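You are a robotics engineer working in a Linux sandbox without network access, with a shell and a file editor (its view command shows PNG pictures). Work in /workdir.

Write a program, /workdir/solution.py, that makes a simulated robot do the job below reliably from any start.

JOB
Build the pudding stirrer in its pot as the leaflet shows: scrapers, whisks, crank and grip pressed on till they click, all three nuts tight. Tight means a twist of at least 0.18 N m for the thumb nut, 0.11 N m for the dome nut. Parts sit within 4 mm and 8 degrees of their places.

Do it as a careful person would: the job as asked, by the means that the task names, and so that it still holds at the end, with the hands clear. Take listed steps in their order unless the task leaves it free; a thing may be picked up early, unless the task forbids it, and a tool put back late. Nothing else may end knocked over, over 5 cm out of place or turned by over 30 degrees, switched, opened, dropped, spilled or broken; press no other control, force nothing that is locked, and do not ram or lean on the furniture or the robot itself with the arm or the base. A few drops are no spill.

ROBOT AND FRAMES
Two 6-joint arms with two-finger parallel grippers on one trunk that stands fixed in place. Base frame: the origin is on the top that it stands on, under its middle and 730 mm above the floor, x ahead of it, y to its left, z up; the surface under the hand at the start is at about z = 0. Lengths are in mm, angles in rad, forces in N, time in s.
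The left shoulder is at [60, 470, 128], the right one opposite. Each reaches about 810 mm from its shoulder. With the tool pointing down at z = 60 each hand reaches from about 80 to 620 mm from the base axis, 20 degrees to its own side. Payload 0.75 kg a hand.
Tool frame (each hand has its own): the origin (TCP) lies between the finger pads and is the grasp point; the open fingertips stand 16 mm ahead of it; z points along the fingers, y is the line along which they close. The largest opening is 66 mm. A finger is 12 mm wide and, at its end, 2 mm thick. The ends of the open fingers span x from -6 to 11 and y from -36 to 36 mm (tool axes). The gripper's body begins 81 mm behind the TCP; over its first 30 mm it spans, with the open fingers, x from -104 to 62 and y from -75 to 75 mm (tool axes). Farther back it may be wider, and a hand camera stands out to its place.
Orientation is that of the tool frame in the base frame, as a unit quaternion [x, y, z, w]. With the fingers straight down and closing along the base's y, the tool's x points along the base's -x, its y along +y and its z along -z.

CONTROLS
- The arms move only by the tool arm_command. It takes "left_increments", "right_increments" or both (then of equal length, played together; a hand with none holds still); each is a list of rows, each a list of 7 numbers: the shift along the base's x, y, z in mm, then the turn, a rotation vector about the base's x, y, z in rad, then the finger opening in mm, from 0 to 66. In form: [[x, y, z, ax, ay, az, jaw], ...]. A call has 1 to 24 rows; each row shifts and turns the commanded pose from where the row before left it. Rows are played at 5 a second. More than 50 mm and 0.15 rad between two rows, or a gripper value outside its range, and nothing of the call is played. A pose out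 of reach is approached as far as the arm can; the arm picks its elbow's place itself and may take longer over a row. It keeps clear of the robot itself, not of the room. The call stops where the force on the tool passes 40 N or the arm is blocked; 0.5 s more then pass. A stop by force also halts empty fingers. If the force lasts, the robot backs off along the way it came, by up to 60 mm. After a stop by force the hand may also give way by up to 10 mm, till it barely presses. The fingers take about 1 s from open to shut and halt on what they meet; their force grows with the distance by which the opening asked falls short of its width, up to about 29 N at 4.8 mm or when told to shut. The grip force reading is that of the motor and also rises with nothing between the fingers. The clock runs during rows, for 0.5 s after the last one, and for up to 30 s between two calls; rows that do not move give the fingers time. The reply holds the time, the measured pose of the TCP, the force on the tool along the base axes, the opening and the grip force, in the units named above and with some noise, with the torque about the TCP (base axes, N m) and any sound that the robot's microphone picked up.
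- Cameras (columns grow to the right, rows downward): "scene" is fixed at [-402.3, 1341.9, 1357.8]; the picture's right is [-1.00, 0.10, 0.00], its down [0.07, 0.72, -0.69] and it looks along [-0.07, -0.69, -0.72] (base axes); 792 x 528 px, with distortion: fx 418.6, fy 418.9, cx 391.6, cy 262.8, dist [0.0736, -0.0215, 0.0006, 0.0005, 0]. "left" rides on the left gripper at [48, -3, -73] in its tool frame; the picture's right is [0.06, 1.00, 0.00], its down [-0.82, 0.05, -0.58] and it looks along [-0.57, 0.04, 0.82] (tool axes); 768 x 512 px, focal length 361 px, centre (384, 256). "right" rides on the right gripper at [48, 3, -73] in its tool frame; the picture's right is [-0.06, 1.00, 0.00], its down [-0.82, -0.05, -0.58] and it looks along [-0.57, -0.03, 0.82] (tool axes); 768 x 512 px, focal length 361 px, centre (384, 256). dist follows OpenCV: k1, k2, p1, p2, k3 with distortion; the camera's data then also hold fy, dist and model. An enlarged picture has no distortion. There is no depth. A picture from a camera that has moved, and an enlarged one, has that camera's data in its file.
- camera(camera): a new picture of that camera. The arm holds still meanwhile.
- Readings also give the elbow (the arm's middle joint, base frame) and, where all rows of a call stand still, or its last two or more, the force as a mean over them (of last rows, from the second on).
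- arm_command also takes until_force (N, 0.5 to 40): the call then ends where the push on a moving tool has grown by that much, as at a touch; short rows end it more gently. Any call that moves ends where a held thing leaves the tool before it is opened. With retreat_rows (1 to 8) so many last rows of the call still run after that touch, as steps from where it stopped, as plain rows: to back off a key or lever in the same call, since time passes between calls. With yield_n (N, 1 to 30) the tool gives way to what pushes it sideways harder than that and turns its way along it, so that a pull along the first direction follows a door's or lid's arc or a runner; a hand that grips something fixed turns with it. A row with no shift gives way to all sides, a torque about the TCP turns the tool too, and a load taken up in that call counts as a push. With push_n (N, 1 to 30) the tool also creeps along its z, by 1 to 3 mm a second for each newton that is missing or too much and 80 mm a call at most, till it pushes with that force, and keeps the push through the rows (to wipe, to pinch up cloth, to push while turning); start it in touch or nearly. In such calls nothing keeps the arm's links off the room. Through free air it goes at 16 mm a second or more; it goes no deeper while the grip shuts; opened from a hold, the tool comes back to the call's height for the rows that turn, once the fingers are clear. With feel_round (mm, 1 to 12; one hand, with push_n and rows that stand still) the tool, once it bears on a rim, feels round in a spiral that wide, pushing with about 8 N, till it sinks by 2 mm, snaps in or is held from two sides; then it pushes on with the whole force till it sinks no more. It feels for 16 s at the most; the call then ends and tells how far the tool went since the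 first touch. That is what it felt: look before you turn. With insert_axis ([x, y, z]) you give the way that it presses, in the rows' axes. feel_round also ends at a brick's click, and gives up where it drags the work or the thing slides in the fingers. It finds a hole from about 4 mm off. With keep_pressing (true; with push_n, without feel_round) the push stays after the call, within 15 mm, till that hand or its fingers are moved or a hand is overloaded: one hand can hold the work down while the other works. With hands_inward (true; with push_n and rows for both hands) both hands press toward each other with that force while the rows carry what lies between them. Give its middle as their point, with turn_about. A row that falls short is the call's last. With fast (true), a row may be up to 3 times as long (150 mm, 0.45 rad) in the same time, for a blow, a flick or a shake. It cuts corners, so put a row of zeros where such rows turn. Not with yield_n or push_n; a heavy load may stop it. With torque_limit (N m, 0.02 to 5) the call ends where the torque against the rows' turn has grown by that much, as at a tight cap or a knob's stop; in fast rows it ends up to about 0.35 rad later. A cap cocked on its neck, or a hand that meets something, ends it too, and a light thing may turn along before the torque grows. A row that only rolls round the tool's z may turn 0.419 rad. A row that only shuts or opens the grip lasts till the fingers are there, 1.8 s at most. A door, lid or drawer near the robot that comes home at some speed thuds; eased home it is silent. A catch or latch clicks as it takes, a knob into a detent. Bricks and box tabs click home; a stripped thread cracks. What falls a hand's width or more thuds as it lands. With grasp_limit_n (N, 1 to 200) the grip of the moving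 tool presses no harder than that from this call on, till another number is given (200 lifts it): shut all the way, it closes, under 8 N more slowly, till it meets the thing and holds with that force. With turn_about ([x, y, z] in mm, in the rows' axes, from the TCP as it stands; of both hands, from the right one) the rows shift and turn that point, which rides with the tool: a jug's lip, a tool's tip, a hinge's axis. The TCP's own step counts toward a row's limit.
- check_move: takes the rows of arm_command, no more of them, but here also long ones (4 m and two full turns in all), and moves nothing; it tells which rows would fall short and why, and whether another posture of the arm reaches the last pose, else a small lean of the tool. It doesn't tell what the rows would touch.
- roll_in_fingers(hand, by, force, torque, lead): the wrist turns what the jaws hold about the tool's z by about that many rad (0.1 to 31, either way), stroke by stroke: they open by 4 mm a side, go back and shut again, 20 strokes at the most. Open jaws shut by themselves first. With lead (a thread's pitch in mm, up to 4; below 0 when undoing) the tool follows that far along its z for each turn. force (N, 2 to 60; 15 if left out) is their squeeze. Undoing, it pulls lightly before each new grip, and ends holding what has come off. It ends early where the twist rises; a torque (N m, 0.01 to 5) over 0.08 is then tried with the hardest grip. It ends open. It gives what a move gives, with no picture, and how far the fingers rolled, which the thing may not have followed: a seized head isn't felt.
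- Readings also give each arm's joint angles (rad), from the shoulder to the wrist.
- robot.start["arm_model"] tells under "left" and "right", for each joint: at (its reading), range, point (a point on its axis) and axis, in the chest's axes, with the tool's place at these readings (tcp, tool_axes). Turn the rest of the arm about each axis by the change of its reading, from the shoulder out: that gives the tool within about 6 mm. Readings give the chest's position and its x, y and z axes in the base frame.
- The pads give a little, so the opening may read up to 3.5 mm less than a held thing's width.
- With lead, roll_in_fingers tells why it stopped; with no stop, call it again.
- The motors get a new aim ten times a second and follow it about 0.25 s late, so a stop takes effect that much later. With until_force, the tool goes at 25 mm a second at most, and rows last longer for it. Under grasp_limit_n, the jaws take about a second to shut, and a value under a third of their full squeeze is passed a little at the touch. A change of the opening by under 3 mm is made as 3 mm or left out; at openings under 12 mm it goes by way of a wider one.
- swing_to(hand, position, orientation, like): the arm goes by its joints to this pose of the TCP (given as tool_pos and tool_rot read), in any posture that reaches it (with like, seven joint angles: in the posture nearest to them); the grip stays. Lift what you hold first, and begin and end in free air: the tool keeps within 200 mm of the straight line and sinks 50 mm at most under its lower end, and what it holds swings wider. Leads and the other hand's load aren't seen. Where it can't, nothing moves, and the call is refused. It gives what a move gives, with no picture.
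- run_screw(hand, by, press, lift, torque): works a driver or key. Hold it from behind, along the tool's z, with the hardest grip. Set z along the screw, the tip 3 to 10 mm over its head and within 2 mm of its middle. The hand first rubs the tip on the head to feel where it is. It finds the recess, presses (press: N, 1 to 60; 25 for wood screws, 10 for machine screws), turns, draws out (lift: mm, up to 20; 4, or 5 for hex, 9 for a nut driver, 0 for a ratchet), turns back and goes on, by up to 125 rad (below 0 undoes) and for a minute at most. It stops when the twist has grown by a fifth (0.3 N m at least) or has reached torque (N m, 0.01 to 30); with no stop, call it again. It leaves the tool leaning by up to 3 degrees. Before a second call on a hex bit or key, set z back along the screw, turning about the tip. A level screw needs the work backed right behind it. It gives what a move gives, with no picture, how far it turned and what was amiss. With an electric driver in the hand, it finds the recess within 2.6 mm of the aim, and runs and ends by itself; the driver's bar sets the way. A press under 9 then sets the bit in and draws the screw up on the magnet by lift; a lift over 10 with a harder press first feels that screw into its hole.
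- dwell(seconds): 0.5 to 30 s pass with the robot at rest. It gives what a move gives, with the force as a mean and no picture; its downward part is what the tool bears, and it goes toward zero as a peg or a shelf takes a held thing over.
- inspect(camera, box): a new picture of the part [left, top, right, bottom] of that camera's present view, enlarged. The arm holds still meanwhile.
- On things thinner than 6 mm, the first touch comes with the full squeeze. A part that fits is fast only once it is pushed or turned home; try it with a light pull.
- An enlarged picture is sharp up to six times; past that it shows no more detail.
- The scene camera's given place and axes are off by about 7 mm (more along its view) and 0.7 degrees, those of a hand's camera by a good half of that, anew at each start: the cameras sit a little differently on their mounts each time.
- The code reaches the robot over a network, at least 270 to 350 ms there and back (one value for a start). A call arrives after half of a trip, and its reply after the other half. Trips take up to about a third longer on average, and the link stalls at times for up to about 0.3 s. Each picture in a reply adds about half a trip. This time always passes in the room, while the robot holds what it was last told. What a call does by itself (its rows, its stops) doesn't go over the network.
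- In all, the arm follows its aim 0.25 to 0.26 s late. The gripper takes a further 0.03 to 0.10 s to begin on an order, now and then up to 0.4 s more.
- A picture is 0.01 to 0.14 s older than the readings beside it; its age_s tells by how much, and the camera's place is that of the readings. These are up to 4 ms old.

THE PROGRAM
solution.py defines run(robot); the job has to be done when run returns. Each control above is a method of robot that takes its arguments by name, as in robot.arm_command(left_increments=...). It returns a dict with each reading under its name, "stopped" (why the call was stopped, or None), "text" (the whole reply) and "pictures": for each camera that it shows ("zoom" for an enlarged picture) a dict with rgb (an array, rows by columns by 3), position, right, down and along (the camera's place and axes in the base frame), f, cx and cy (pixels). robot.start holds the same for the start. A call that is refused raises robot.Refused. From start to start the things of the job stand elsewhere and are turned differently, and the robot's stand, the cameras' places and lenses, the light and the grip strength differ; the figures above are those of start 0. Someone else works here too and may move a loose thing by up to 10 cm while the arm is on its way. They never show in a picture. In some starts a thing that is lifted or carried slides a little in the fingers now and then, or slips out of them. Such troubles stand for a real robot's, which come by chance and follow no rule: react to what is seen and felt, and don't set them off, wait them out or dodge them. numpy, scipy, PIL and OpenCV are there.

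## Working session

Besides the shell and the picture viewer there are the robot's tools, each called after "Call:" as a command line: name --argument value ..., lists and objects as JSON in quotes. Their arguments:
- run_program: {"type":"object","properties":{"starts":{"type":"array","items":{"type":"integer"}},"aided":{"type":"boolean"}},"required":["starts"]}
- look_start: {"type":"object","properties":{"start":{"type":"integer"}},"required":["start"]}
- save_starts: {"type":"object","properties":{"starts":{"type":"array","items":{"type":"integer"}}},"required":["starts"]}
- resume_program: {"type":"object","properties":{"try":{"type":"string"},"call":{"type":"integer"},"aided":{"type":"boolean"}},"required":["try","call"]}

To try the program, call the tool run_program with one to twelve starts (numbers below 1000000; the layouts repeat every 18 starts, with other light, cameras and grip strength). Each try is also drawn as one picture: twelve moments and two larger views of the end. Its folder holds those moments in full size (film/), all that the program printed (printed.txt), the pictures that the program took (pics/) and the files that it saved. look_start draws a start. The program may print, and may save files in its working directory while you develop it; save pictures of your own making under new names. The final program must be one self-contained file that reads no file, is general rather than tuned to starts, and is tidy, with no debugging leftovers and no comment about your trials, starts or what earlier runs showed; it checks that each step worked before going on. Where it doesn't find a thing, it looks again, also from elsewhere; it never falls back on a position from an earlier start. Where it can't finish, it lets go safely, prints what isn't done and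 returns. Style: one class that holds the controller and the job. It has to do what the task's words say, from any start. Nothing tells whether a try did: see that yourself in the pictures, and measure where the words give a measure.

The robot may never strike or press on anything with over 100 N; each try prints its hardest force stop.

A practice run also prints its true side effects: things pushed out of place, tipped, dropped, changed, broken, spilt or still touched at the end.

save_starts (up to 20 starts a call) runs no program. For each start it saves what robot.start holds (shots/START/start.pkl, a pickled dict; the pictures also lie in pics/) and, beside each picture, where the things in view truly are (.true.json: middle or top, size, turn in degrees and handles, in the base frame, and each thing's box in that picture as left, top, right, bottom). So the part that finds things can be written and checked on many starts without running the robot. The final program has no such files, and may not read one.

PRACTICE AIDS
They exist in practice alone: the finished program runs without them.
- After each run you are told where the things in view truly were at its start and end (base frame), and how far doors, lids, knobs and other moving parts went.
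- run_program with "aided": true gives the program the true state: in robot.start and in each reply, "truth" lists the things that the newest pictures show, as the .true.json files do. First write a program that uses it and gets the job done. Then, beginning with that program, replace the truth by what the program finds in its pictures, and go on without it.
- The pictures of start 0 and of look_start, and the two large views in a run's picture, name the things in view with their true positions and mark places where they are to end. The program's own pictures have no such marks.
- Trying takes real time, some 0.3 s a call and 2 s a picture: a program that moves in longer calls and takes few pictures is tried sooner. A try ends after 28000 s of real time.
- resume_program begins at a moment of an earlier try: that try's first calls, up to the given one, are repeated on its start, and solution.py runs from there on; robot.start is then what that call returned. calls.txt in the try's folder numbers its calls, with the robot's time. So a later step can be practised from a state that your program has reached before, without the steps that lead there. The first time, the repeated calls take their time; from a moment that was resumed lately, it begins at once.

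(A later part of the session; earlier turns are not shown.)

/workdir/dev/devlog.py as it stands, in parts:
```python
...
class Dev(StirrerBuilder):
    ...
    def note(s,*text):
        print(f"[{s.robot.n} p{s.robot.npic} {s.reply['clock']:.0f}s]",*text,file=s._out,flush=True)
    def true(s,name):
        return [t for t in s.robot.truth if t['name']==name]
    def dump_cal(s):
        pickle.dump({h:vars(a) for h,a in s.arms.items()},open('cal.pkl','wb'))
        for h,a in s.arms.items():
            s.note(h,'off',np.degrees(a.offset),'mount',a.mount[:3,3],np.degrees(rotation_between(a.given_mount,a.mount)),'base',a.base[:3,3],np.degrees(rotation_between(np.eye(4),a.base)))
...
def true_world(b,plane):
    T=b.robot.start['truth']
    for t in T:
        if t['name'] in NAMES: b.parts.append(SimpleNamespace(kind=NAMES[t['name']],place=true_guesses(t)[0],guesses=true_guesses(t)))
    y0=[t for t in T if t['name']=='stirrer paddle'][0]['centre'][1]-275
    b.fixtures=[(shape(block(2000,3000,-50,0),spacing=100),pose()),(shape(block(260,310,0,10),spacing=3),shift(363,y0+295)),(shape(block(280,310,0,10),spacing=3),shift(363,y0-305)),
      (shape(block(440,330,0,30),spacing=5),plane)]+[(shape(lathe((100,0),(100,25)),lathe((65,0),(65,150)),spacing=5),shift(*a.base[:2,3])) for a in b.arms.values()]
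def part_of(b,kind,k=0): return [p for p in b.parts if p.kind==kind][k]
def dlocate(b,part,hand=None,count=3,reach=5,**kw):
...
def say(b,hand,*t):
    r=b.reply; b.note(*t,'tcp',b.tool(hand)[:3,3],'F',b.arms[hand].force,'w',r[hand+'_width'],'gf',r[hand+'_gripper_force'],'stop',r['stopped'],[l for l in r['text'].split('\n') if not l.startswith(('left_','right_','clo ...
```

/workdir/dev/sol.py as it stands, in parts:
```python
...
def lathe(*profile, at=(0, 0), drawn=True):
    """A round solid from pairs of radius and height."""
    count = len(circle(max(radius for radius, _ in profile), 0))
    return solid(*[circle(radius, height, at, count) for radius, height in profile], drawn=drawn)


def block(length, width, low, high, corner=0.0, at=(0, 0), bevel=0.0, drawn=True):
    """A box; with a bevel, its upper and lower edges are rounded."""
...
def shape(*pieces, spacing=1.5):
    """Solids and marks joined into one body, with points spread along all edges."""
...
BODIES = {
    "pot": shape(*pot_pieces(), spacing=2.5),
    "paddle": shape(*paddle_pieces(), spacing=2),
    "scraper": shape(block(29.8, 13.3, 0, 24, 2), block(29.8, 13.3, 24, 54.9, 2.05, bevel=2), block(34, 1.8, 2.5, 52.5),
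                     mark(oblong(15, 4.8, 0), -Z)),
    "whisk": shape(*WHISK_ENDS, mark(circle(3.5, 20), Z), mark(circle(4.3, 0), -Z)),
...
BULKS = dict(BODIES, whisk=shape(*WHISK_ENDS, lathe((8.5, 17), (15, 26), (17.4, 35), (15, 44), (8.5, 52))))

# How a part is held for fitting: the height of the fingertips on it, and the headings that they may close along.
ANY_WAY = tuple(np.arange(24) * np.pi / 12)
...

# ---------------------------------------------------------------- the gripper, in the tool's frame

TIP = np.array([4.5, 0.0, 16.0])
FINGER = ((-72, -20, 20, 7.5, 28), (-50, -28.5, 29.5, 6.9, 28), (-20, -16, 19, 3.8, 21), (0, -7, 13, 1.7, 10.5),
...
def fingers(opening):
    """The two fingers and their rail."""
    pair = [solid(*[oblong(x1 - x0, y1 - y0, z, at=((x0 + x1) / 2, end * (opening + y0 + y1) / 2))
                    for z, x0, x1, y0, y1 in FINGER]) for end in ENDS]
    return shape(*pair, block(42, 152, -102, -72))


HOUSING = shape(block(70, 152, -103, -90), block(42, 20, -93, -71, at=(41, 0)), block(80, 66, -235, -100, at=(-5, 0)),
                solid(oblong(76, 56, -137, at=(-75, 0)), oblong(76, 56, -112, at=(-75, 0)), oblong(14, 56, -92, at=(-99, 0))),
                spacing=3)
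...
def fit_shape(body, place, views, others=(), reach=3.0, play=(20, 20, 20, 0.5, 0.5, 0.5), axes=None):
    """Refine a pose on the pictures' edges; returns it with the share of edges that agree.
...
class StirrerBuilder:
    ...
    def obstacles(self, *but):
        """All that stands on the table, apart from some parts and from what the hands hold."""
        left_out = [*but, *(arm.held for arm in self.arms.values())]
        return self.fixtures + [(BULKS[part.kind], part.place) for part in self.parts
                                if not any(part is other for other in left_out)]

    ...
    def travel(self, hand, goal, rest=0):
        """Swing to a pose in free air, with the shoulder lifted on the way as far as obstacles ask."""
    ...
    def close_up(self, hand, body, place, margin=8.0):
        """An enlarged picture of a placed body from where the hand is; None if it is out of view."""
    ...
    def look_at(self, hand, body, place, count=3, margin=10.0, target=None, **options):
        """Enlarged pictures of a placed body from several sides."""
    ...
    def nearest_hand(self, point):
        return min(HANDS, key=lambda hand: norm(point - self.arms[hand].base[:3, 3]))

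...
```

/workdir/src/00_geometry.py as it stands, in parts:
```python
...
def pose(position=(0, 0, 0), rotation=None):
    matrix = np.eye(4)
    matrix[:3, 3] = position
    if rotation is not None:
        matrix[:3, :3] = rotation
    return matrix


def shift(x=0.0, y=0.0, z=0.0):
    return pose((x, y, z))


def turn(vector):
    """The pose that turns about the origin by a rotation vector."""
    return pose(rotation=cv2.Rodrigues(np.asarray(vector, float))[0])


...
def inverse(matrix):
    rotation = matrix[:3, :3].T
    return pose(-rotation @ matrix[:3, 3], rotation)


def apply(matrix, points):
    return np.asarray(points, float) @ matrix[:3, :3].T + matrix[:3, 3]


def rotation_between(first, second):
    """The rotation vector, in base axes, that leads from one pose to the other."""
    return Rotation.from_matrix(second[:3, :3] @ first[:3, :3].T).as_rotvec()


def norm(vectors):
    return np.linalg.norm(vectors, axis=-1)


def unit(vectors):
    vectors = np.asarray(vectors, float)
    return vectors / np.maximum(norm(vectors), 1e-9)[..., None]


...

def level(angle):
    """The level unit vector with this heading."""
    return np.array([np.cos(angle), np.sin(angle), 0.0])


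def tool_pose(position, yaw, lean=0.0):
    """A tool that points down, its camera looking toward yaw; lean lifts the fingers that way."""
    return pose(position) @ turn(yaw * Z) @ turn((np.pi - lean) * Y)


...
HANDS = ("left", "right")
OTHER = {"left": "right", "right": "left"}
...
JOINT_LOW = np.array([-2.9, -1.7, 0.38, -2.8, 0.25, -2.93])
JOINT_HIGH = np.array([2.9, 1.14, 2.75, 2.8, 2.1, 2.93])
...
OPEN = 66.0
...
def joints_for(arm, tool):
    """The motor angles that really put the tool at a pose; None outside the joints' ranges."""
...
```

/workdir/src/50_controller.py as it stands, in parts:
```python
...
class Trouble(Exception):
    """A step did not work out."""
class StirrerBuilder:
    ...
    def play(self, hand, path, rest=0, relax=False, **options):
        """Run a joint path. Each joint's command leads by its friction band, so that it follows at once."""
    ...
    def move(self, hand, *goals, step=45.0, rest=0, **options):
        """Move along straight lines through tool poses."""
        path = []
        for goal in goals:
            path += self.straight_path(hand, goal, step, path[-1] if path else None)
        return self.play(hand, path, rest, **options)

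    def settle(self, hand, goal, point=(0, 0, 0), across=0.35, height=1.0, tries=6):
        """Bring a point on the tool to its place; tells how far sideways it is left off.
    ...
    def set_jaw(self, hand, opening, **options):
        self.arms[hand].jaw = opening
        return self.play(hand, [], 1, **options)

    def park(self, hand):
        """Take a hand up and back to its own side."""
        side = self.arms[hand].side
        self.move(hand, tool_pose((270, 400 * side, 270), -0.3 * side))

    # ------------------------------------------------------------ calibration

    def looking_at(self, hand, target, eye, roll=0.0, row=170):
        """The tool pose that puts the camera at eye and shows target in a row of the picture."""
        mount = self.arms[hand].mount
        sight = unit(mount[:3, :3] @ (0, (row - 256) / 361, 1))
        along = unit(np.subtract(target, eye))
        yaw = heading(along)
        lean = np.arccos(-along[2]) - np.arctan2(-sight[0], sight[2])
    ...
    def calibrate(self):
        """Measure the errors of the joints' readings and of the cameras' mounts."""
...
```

```bash
cd /workdir && cat runs/013_start3/out.txt; cat runs/013_start3/printed.txt | tail -5
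```

```text
[57 p26 124s] calibrated on 103 pairs of pictures to 0.30 px
[57 p26 124s] left off [ 0.01  0.    0.11 -0.53 -0.42  1.74] mount [ 48.73  -1.44 -79.24] [-0.29  0.15 -0.07] base [ 60.01 469.22 129.45] [ 0.15 -0.1   0.  ]
[57 p26 124s] right off [ 1.7  -0.01 -0.14 -4.4  -0.81  1.84] mount [ 46.61   3.43 -69.86] [-0.13 -0.35  0.04] base [  59.79 -469.22  126.76] [-0.27  0.1   0.01]
[64 p29 144s] locate pot [26, 27, 28] [366.53 -36.54  52.13] [-0. -0.  1.] yaw -89.7 score [0.5]
[70 p32 161s] locate bush [29, 30, 31] [ 340.35 -528.41    8.47] [ 0. -0.  1.] yaw -110.0 score [0.85]
[75 p32 170s] bush 6 [-0.09  0.06 -5.86] tcp [ 344.69 -529.96   31.62] F [ 2.8 -0.7  6.3] w 30.7 gf 32.9 stop None []
[80 p33 177s] bush 0 [ 1.15 -0.16  0.83] tcp [ 343.44 -529.74   24.94] F [-1.4 -0.2  0.7] w 30.7 gf 32.9 stop None []
[90 p34 194s] bush -5 [-0.32  0.46  5.19] tcp [ 345.04 -529.65   20.58] F [1.6 0.2 6.1] w 30.7 gf 33.0 stop None []
[95 p35 201s] bush -9 [ 1.22 -0.35  9.81] tcp [ 343.32 -529.88   15.96] F [ 3.8 -1.1  1.5] w 29.4 gf 32.8 stop None []
[102 p36 214s] rim tcp [283.2  -31.14  78.19] F [0.1 1.2 5. ] w 3.6 gf 33.0 stop None ["right joints allow a turn about the tool's z of: [3.491, -2.443]"]
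[103 p36 216s] drag tcp [271.86 -31.96  78.27] F [12.9  9.5 -0.8] w 3.6 gf 33.2 stop None ["right joints allow a turn about the tool's z of: [3.491, -2.618]"]
[104 p36 219s] drag tcp [206.68 -10.5   78.26] F [ 7.3  7.4 -2.6] w 4.0 gf 33.4 stop None ["right joints allow a turn about the tool's z of: [3.316, -2.618]"]
[105 p36 221s] drag tcp [172.73  -2.29  78.41] F [ 8.7 10.1 -3.2] w 3.6 gf 33.4 stop None ["right joints allow a turn about the tool's z of: [3.316, -2.618]"]
[106 p36 224s] drag tcp [129.95   4.14  78.59] F [ 3.7 -3.  -8.1] w 3.6 gf 32.9 stop None ["right joints allow a turn about the tool's z of: [3.142, -2.793]"]
[106 p36 224s] [213.16   0.26   0.64]
[114 p39 239s] locate pot [36, 37, 38] [214.48   1.94  51.72] [-0.   -0.01  1.  ] yaw -88.3 score [0.68]
```

```bash
cd /workdir
python3 - <<'E'
s=open('src/25_parts.py').read()
a=s.index("# How a part is held"); b=s.index("# ---------------------------------------------------------------- the gripper")
s=s[:a]+'''# width: between the pads, held from above. top, side, bottom: the height on the part that the pads' middle takes
# when the fingers come from there. entry: how far it is lowered to its seat. symmetry: 0 for a round part.
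KINDS = {name: SimpleNamespace(width=width, top=top, side=side, bottom=bottom, entry=entry, symmetry=symmetry)
         for name, width, top, side, bottom, entry, symmetry in (
             ("pot", None, None, None, None, None, 2),
             ("paddle", 10, 85, None, None, 77, 2),
             ("scraper", 13, 40, 13, 8, 22, 2),
             ("whisk", 15, 57.5, 9, 8, 18.5, 0),
             ("bridge", 32, 6.5, None, None, 46, 2),
             ("bush", 32, 16.8, 16, 3.5, 45, 0),
             ("thumb nut", 27, 8, 7, 6, 11, 0),
             ("lid", 20, 17, None, None, 6, 1),
             ("crank", 24, 7.5, None, None, 24, 1),
             ("dome nut", 26, 8, 7, 4, 11, 0),
             ("grip", 27, 33, 9, 6, 26, 0))}


def holds(kind, way, pitch=0.0):
    """Tool poses on a part, in its frame, with the fingers coming from its top, side or bottom."""
    sizes = KINDS[kind]
    if getattr(sizes, way) is None:
        return []
    pad = (0, 49 * (kind == "lid"), getattr(sizes, way))
    if kind in ("scraper", "bridge", "crank"):
        yaws = np.array([0, np.pi]) + np.pi / 2 * (way == "side")
    else:
        yaws = np.arange(24) * np.pi / 12
    leans = {"top": [0], "side": [np.pi / 2, -np.pi / 2], "bottom": [np.pi]}[way]
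    return [tool_pose(pad, yaw, lean + pitch) @ pose(-PAD) for yaw in yaws for lean in leans]


def squared(kind, place):
    """A round part's pose, turned about its own axis till its x is level."""
    if KINDS[kind].symmetry:
        return place
    axis = place[:3, 2]
    across = unit(np.cross(Y, axis) if abs(axis[2]) > 0.995 else np.cross(Z, axis))
    return pose(place[:3, 3], np.c_[across, np.cross(axis, across), axis])


def span_between(kind, hold):
    """How wide a part is between the pads, given its pose on the tool."""
    points = apply(hold, BULKS[kind].points)
    near = (np.abs(points[:, 0] - PAD[0]) < 9) & (points[:, 2] < PAD[2] + 7) & (points[:, 2] > -15)
    return 2 * np.abs(points[near, 1]).max() if near.any() else 0.0


'''+s[b:]
s=s.replace("TIP = np.array([4.5, 0.0, 16.0])","PAD = np.array([4.5, 0.0, 11.0])")
open('src/25_parts.py','w').write(s)
s=open('src/00_geometry.py').read()
s=s.replace('''def level(angle):''','''def angle_between(first, second):
    return np.arccos(np.clip(unit(first) @ unit(second), -1, 1))


def level(angle):''')
s+='''def strain(joints):
    """How awkward a posture is: it grows near full stretch and near the joints' limits."""
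    near = np.minimum(joints - JOINT_LOW, JOINT_HIGH - joints)
    return (np.maximum(1 - near / (0.5, 0.3, 0.55, 0.6, 0.15, 0.7), 0) ** 2).sum() * 3 + 0.05 * abs(joints[5])


'''
open('src/00_geometry.py','w').write(s)
E
cat > src/65_handling.py <<'E'
    # ------------------------------------------------------------ taking and passing parts

    def effort(self, hand, *tools):
        """The worst strain over some tool poses; infinite if one is out of reach."""
        postures = [joints_for(self.arms[hand], tool) for tool in tools]
        return np.inf if any(joints is None for joints in postures) else max(map(strain, postures))

    def fitting_poses(self, hand, kind, hold, seats):
        """The seats that a hand can bring a part to with this hold, each with its cost, the best first."""
        others, found = self.obstacles(), []
        for seat in seats:
            tool = seat @ inverse(hold)
            cost = self.effort(hand, tool, shift(z=KINDS[kind].entry + 12) @ tool)
            if cost < np.inf:
                room = self.room(hand, tool, others, KINDS[kind].width + 8, enough=10)
                if room > -1:
                    found.append((cost + 0.15 * (10 - room), seat))
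        return sorted(found, key=lambda item: item[0])

    def choose_grasp(self, part, seats):
        """The hand and tool pose to take a part with; best is a hold that also serves to fit it."""
        kind, found = part.kind, []
        for way, pitch in product(("top", "side", "bottom"), (0, 0.2, -0.2, 0.45, -0.45)):
            for grasp in holds(kind, way, pitch):
                tool = part.place @ grasp
                lean = angle_between(tool[:3, 2], -Z)
                for hand in HANDS if lean < 0.65 else ():
                    cost = self.effort(hand, tool, tool @ shift(z=-45)) + lean + 4 * abs(pitch)
                    if cost < np.inf:
                        found.append((cost, hand, tool, way, pitch))
        floor = apply(part.place, BULKS[kind].corners)[:, 2].min()
        others, best = self.obstacles(part)[1:], (np.inf, None, None, None)
        for cost, hand, tool, way, pitch in sorted(found, key=lambda item: item[0])[:80]:
            if cost >= best[0]:
                break
            opening = min(span_between(kind, inverse(tool) @ part.place) + 22, OPEN)
            sunk = floor + 2.0 - apply(tool, fingers(round(opening)).corners)[:, 2].min()
            tool = tool @ shift(z=-np.clip(sunk, 0, 4))
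            room = min(self.room(hand, tool @ shift(z=-back), others, opening, enough=8) for back in (0, 20, 45))
            cost += 0.3 * (8 - room) + 3 * max(-room, 0) + max(sunk - 2, 0)
            if way == "top" and cost < best[0]:
                options = [self.fitting_poses(hand, kind, inverse(tool) @ part.place, seats[::step])
                           for step in [4 if len(seats) > 20 else 1]][0]
                cost += min([option[0] for option in options] + [4])
            else:
                cost += 4
            if cost < best[0]:
                best = cost, hand, tool, opening
        if best[1] is None:
            raise Trouble(f"no hand can take the {kind} where it lies")
        return best[1:]

    def neighbours(self, part):
        """The other parts that may hide some of a part."""
        return [(BODIES[other.kind], other.place) for other in self.parts if other is not part
                and norm(other.place[:2, 3] - part.place[:2, 3]) < 40 + 1.3 * (BODIES[other.kind].radius + BODIES[part.kind].radius)]

    def measure_held(self, hand, helper_views=(), play=(2.5, 1.5, 0.7, 0.03, 0.12, 0.06), reach=2.5):
        """Measure how a part sits in the fingers; tells how well the pictures agree with that."""
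        arm = self.arms[hand]
        part, body = arm.held, BODIES[arm.held.kind]
        part.place = self.tool(hand) @ arm.hold
        views = [view for view in (self.close_up(hand, body, part.place), *helper_views) if view]
        tool = views[0].tool
        part.place, score = fit_shape(body, tool @ arm.hold, views, self.neighbours(part), reach, play, tool)
        change = inverse(tool) @ part.place
        self.note(f"held {part.kind} {[v.index for v in views]} score {score:.2f} moved {apply(change, body.middle) - apply(arm.hold, body.middle)} "
                  f"turned {np.degrees(rotation_between(arm.hold, change))} w {arm.width}")
        arm.hold = change
        return score

    def close_on(self, hand, part):
        """Shut the fingers on a part and take note of how it sits."""
        arm = self.arms[hand]
        hold = inverse(self.tool(hand)) @ part.place
        self.set_jaw(hand, 0.0)
        arm.held, arm.hold = part, shift(y=-apply(hold, self.pad_on(part, hold))[1]) @ hold

    @staticmethod
    def pad_on(part, hold):
        """The point on a part's middle plane or axis that lies between the pads."""
        pad = apply(inverse(hold), PAD)
        axis = np.array([0, 49.0 * (part.kind == "lid"), pad[2]])
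        return axis

    def pick(self, part, seats):
        hand, tool, opening = self.choose_grasp(part, seats)
        arm = self.arms[hand]
        arm.jaw = opening
        self.travel(hand, tool @ shift(z=-45))
        self.move(hand, tool @ shift(z=-12), step=15)
        self.settle(hand, tool, PAD, across=1.0, height=1.2)
        self.close_on(hand, part)
        self.move(hand, shift(z=30) @ tool @ shift(z=-15), step=10, rest=1)
        self.measure_held(hand)
        return hand

    def plan_hand_over(self, giver, seats):
        """Poses for both hands at which the other hand can take a part from its top."""
        taker, arm = OTHER[giver], self.arms[giver]
        kind, grasps = arm.held.kind, []
        opening = min(KINDS[kind].width + 20, OPEN)
        giving = [(fingers(round(arm.width)), inverse(arm.hold)), (HOUSING, inverse(arm.hold))]
        for grasp in holds(kind, "top"):
            room = self.room(taker, grasp, giving, opening, enough=9)
            if room > 0:
                grasps.append((0.4 * (9 - room), grasp))
        best = (np.inf, None, None)
        for x, z, yaw, lean, roll in product((250, 320), (270,), (0, 0.5, -0.5), (0.5, 0.8, 1.1, 1.4), np.arange(8) * np.pi / 4):
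            tool = tool_pose((x, 0, z), yaw - arm.side * np.pi / 2, lean) @ turn(roll * Z)
            cost = self.effort(giver, tool)
            for extra, grasp in grasps if cost < best[0] else ():
                goal = tool @ arm.hold @ grasp
                total = cost + extra + (self.effort(taker, goal, goal @ shift(z=-60)) if cost + extra < best[0] else np.inf)
                if total < best[0]:
                    best = total, tool, grasp
        if best[1] is None:
            raise Trouble(f"the {kind} cannot be passed on")
        self.note("handover cost", best[0], max(-g[0] for g in grasps))
        return best[1], best[2], opening

    def hand_over(self, giver, seats):
        """Pass a part to the other hand, which takes it from its top."""
        taker, arm = OTHER[giver], self.arms[giver]
        part, body = arm.held, BODIES[arm.held.kind]
        tool, grasp, opening = self.plan_hand_over(giver, seats)
        self.travel(giver, tool, rest=3)
        self.arms[taker].jaw = opening
        self.travel(taker, self.tool(giver) @ arm.hold @ grasp @ shift(z=-55), rest=2)
        self.measure_held(giver, [self.close_up(taker, body, self.tool(giver) @ arm.hold)])
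        goal = part.place @ grasp
        self.move(taker, goal @ shift(z=-15), step=15)
        self.note('gap', self.settle(taker, goal, PAD, across=1.0, height=1.0), self.reply["stopped"])
        self.close_on(taker, part)
        self.set_jaw(giver, min(arm.width + 24, OPEN))
        arm.held = None
        self.move(giver, self.tool(giver) @ shift(z=-60), step=15)
        self.measure_held(taker, [self.close_up(giver, body, self.tool(taker) @ self.arms[taker].hold)])
        return taker

    def park(self, hand):
        side = self.arms[hand].side
        self.travel(hand, tool_pose((270, 400 * side, 270), -0.3 * side))

E
python3 - <<'E'
s=open('/workdir/src/50_controller.py').read()
a=s.index("    def park(self"); b=s.index("    # ------------------------------------------------------------ calibration")
open('/workdir/src/50_controller.py','w').write(s[:a]+s[b:])
E
cat >> dev/devlog.py <<'E'
import base64,zlib
def checkpoint(b,name):
    st={'arms':{h:{k:v for k,v in vars(a).items()} for h,a in b.arms.items()},'parts':b.parts,'extra':{k:v for k,v in vars(b).items() if k not in('arms','parts','robot','_v','_out','reply','fixtures')}}
    pickle.dump(st,open(f'ck_{name}.pkl','wb')); b.note('CHECKPOINT',name,'call',b.robot.n+getattr(b,'n0',0))
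def restore(b,blob):
    st=pickle.loads(zlib.decompress(base64.b64decode(blob)))
    for h,a in st['arms'].items(): vars(b.arms[h]).update(a)
    b.parts=st['parts']; vars(b).update(st['extra'])
def true_fixtures(b):
    y0,plane=b.y0,b.plane
    b.fixtures=[(shape(block(2000,3000,-50,-2),spacing=100),pose()),(shape(block(260,310,0,10),spacing=3),shift(363,y0+295)),(shape(block(280,310,0,10),spacing=3),shift(363,y0-305)),
      (shape(block(440,330,0,30),spacing=5),plane)]+[(shape(lathe((100,0),(100,25)),lathe((65,0),(65,150)),spacing=5),shift(*a.base[:2,3])) for a in b.arms.values()]
def drag_pot(b,to):
    pot=part_of(b,'pot'); h=b.nearest_hand(pot.place[:3,3]); c=pot.place[:3,3].copy()
    g=min((tool_pose(c+(-83,0,67),y)@pose(-PAD) for y in(np.pi/2,-np.pi/2)),key=lambda t:b.effort(h,t))
    b.arms[h].jaw=30; b.travel(h,shift(z=50)@g); b.settle(h,g,across=1); b.set_jaw(h,0)
    hold=inverse(b.tool(h))@pot.place; g=shift(*(np.array(to)-c[:2]))@g
    b.move(h,g,step=6); b.move(h,g,step=6)
    pot.place=b.tool(h)@hold
    b.set_jaw(h,30); b.move(h,shift(z=60)@b.tool(h)); b.arms[h].jaw=66; dlocate(b,pot); b.park(h)
def turns(seat,n): return [seat@turn(k*2*np.pi/n*Z) for k in range(n)]
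def start(robot):
    b=Dev(robot)
    if BLOB: restore(b,BLOB); b.n0=N0; true_fixtures(b); return b,True
    b.plane=b.calibrate(); b.dump_cal(); true_world(b,b.plane)
    b.y0=part_of(b,'paddle').place[1,3]-275; true_fixtures(b); return b,False
E
cat > build.py <<'E'
"""usage: build.py [dev script ...] [ck=runs/NNN_startS/ck_name.pkl] -> solution.py (src/*.py, then dev scripts appended)"""
import glob,sys,base64,zlib,re,os
s=''.join(open(f).read() for f in sorted(glob.glob('/workdir/src/*.py')))
open('/workdir/dev/sol.py','w').write(s)
if len(sys.argv)>1:
    s+='\n\n'+open('/workdir/dev/devlog.py').read(); blob=None; n0=0
    for f in sys.argv[1:]:
        if f.startswith('ck='):
            f=f[3:]; blob=base64.b64encode(zlib.compress(open(f,'rb').read())).decode()
            name=os.path.basename(f)[3:-4]
            n0=int(re.findall(r'CHECKPOINT %s call (\d+)'%re.escape(name),open(os.path.dirname(f)+'/out.txt').read())[-1]); print('resume',os.path.dirname(f),'call',n0)
        else: s+='\n\n'+open(f).read()
    s+=f'\nBLOB={blob!r}\nN0={n0}\n'
compile(s,'solution.py','exec')
open('/workdir/solution.py','w').write(s)
E
cat > dev/r1.py <<'E'
def hover(b,h,seat,entry,off=(0,0)):
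    a=b.arms[h]; part=a.held; body=BODIES[part.kind]; o=OTHER[h]
    up=shift(off[0],off[1],entry+4)@seat
    b.travel(h,shift(z=25)@up@inverse(a.hold),rest=2)
    part.place=b.tool(h)@a.hold
    own=unit(part.place[:3,3]-(b.tool(h)@a.mount)[:3,3]); b.arms[o].jaw=66
    V=b.look_at(o,body,part.place,1,slopes=(30,42),used=[own])
    b.measure_held(h,V,play=(2,2,2,.1,.1,.1))
    gap=b.settle(h,up@inverse(a.hold),a.hold[:3,3],across=.5,tries=8); say(b,h,'hover gap %.2f'%gap)
def rel(b,h,seat): return (inverse(seat)@b.tool(h)@b.arms[h].hold)[:3,3]
def release(b,h,extra=10):
    a=b.arms[h]; a.held.place=b.tool(h)@a.hold; b.set_jaw(h,a.width+extra); a.held=None
    b.move(h,shift(z=50)@b.tool(h),step=8); a.jaw=66
def run(robot):
    b,resumed=start(robot)
    try:
        pot=part_of(b,'pot'); pad=part_of(b,'paddle')
        if not resumed:
            dlocate(b,pot); drag_pot(b,(205,0)); checkpoint(b,'pot')
        dlocate(b,pad); seats=turns(pot.place@shift(z=3),2)
        h=b.pick(pad,seats); a=b.arms[h]
        seat=b.fitting_poses(h,'paddle',a.hold,seats)[0][1]
        hover(b,h,seat,77+4)
        b.move(h,shift(z=14)@seat@inverse(a.hold),step=6); say(b,h,'down',rel(b,h,seat))
        b.move(h,shift(z=-3)@seat@inverse(a.hold),step=3); say(b,h,'down',rel(b,h,seat))
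        b.move(h,shift(z=-3)@seat@inverse(a.hold),step=3); say(b,h,'down',rel(b,h,seat))
        release(b,h); b.park(OTHER[h]); dlocate(b,pad,h,slopes=(58,70,80),reach=3); b.note('paddle in pot',(inverse(pot.place)@pad.place)[:3]); b.park(h)
        checkpoint(b,'paddle')
        for kind,k,at in(('scraper',0,(60,0,5)),('scraper',1,(-60,0,5)),('whisk',0,(0,46,5)),('whisk',1,(0,-46,5))):
            part=part_of(b,kind,k); dlocate(b,part)
            seats=turns(pad.place@shift(*at),KINDS[kind].symmetry or 24)
            h=b.pick(part,seats)
            if b.arms[h].hold[2,2]>-.9: 
                h=b.hand_over(h,seats); b.park(OTHER[h])
            a=b.arms[h]; F=b.fitting_poses(h,kind,a.hold,seats); b.note('options',[round(f[0],2) for f in F][:5]); seat=F[0][1]
            hover(b,h,seat,KINDS[kind].entry); checkpoint(b,f'{kind}{k}')
            b.move(h,shift(z=-12)@b.tool(h),step=2); say(b,h,'in',rel(b,h,seat))
            b.close_up(OTHER[h],BODIES[kind],seat)
            for f in (8,20,28):
                b.play(h,[],8,push_n=f); say(b,h,'push',f,rel(b,h,seat))
                if 'click' in b.reply['text']: break
            release(b,h); b.close_up(OTHER[h],BODIES[kind],seat); b.park(h); b.park(OTHER[h])
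    except Exception: b.note(traceback.format_exc())
E
python3 build.py dev/r1.py
```

```text
(no output)
```

Call:
run_program --starts '[4]' --aided true

```text
start 4: the program ran to its end; ended at 206 s after 90 calls; force stops 0; side effects: st paddle is still touched; picture: runs/014_start4/film.png
truly, at the start (base frame, mm): stirring pot middle [365.0, 15.0, 52.0], turned -90.0 degrees; stirrer paddle middle [435.0, 290.0, 71.0], turned -45.0 degrees; half lid middle [418.0, -277.0, 22.0], turned 1.0 degrees; half lid middle [409.0, -420.0, 22.0], turned -36.0 degrees; wooden bridge middle [363.0, -194.0, 24.0], turned 1.0 degrees; shaft bush middle [283.0, -473.0, 11.0], turned 106.0 degrees; pot scraper middle [257.0, 437.0, 17.0], turned -4.0 degrees; whisk cage middle [290.0, 349.0, 27.0], turned 33.0 degrees; thumb nut middle [330.0, 230.0, 17.0], turned -90.0 degrees; pot scraper middle [210.0, 171.0, 14.0], turned 178.0 degrees; whisk cage middle [314.0, 475.0, 17.0], turned 62.0 degrees; thumb nut middle [151.0, 200.0, 7.0], turned -124.0 degrees; stirrer crank middle [294.0, -292.0, 27.0], turned -89.0 degrees; dome nut middle [173.0, -413.0, 10.0], turned -164.0 degrees; wooden grip middle [115.0, -254.0, 12.0], turned -160.0 degrees; bridge board middle [364.0, -294.0, 9.0], turned -89.0 degrees
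truly, at the end (base frame, mm): stirring pot middle [205.0, -3.0, 52.0], turned -89.0 degrees; stirrer paddle middle [435.0, 290.0, 116.0], turned -45.0 degrees; half lid middle [418.0, -277.0, 22.0], turned 1.0 degrees; half lid middle [409.0, -420.0, 22.0], turned -36.0 degrees; wooden bridge middle [363.0, -194.0, 24.0], turned 1.0 degrees; shaft bush middle [283.0, -473.0, 11.0], turned 106.0 degrees; pot scraper middle [257.0, 437.0, 17.0], turned -4.0 degrees; whisk cage middle [308.0, 347.0, 27.0], turned -7.0 degrees; thumb nut middle [330.0, 230.0, 17.0], turned -90.0 degrees; pot scraper middle [210.0, 171.0, 14.0], turned 178.0 degrees; whisk cage middle [314.0, 475.0, 17.0], turned 62.0 degrees; thumb nut middle [151.0, 200.0, 7.0], turned -124.0 degrees; stirrer crank middle [294.0, -292.0, 27.0], turned -89.0 degrees; dome nut middle [173.0, -413.0, 10.0], turned -164.0 degrees; wooden grip middle [115.0, -254.0, 12.0], turned -160.0 degrees; paddle board middle [365.0, 310.0, 5.0], turned -90.0 degrees
```

```bash
cd /workdir && cat runs/014_start4/out.txt | tail -60 && wc -l src/*.py dev/*.py
```

```text
[55 p26 123s] calibrated on 103 pairs of pictures to 0.52 px
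[55 p26 123s] left off [-1.14  0.16 -0.14  2.93  1.06  3.12] mount [ 48.52   0.58 -75.4 ] [-0.02 -0.11 -0.13] base [ 59.95 474.1  127.48] [-0.16  0.42  0.01]
[55 p26 123s] right off [-2.03  0.87 -0.15  6.62  0.68 -4.49] mount [ 43.69   5.42 -67.74] [-0.01 -0.26 -0.14] base [  60.05 -474.3   128.12] [ 0.19 -0.42 -0.01]
[61 p29 142s] locate pot [26, 27, 28] [362.09  18.78  48.18] [0.01 0.   1.  ] yaw -89.8 score [0.62]
[76 p32 173s] locate pot [29, 30, 31] [203.05  -2.44  49.5 ] [0.01 0.   1.  ] yaw -89.4 score [0.6]
[77 p32 177s] CHECKPOINT pot call 77
[84 p35 193s] locate paddle [32, 33, 34] [431.99 293.73  65.97] [0.01 0.   1.  ] yaw -44.8 score [0.58]
[90 p36 205s] held paddle [35] score 0.60 moved [-0.79  0.47  0.02] turned [0.06 0.03 0.38] w 8.8
[90 p36 205s] Traceback (most recent call last):
  File "solution.py", line 1152, in run
    hover(b,h,seat,77+4)
    ~~~~~^^^^^^^^^^^^^^^
  File "solution.py", line 1133, in hover
    b.travel(h,shift(z=25)@up@inverse(a.hold),rest=2)
    ~~~~~~~~^^^^^^^^^^^^^^^^^^^^^^^^^^^^^^^^^^^^^^^^^
  File "solution.py", line 845, in travel
    raise Trouble(f"the {hand} hand finds no free way to {np.round(goal[:3, 3])}")
<run_path>.Trouble: the left hand finds no free way to [204.  -6. 207.]

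   163 src/00_geometry.py
   113 src/10_calibration.py
   101 src/20_shapes.py
   129 src/25_parts.py
    91 src/30_fitting.py
   205 src/50_controller.py
    96 src/55_travel.py
   144 src/65_handling.py
     3 src/90_job.py
    46 dev/base.py
    80 dev/devlog.py
    29 dev/kin.py
    28 dev/m1.py
    10 dev/m2.py
    28 dev/m3.py
    20 dev/m4.py
    20 dev/m5.py
    36 dev/m6.py
    56 dev/meas.py
    12 dev/plot.py
    43 dev/r1.py
    84 dev/sfm.py
  1045 dev/sol.py
     4 dev/t1.py
     5 dev/t10.py
    18 dev/t11.py
    28 dev/t2.py
    46 dev/t3.py
     7 dev/t4.py
    28 dev/t5.py
    10 dev/t5x.py
    32 dev/t6.py
    36 dev/t7.py
     8 dev/t8.py
    23 dev/t9.py
    57 dev/tools.py
  2884 total
```

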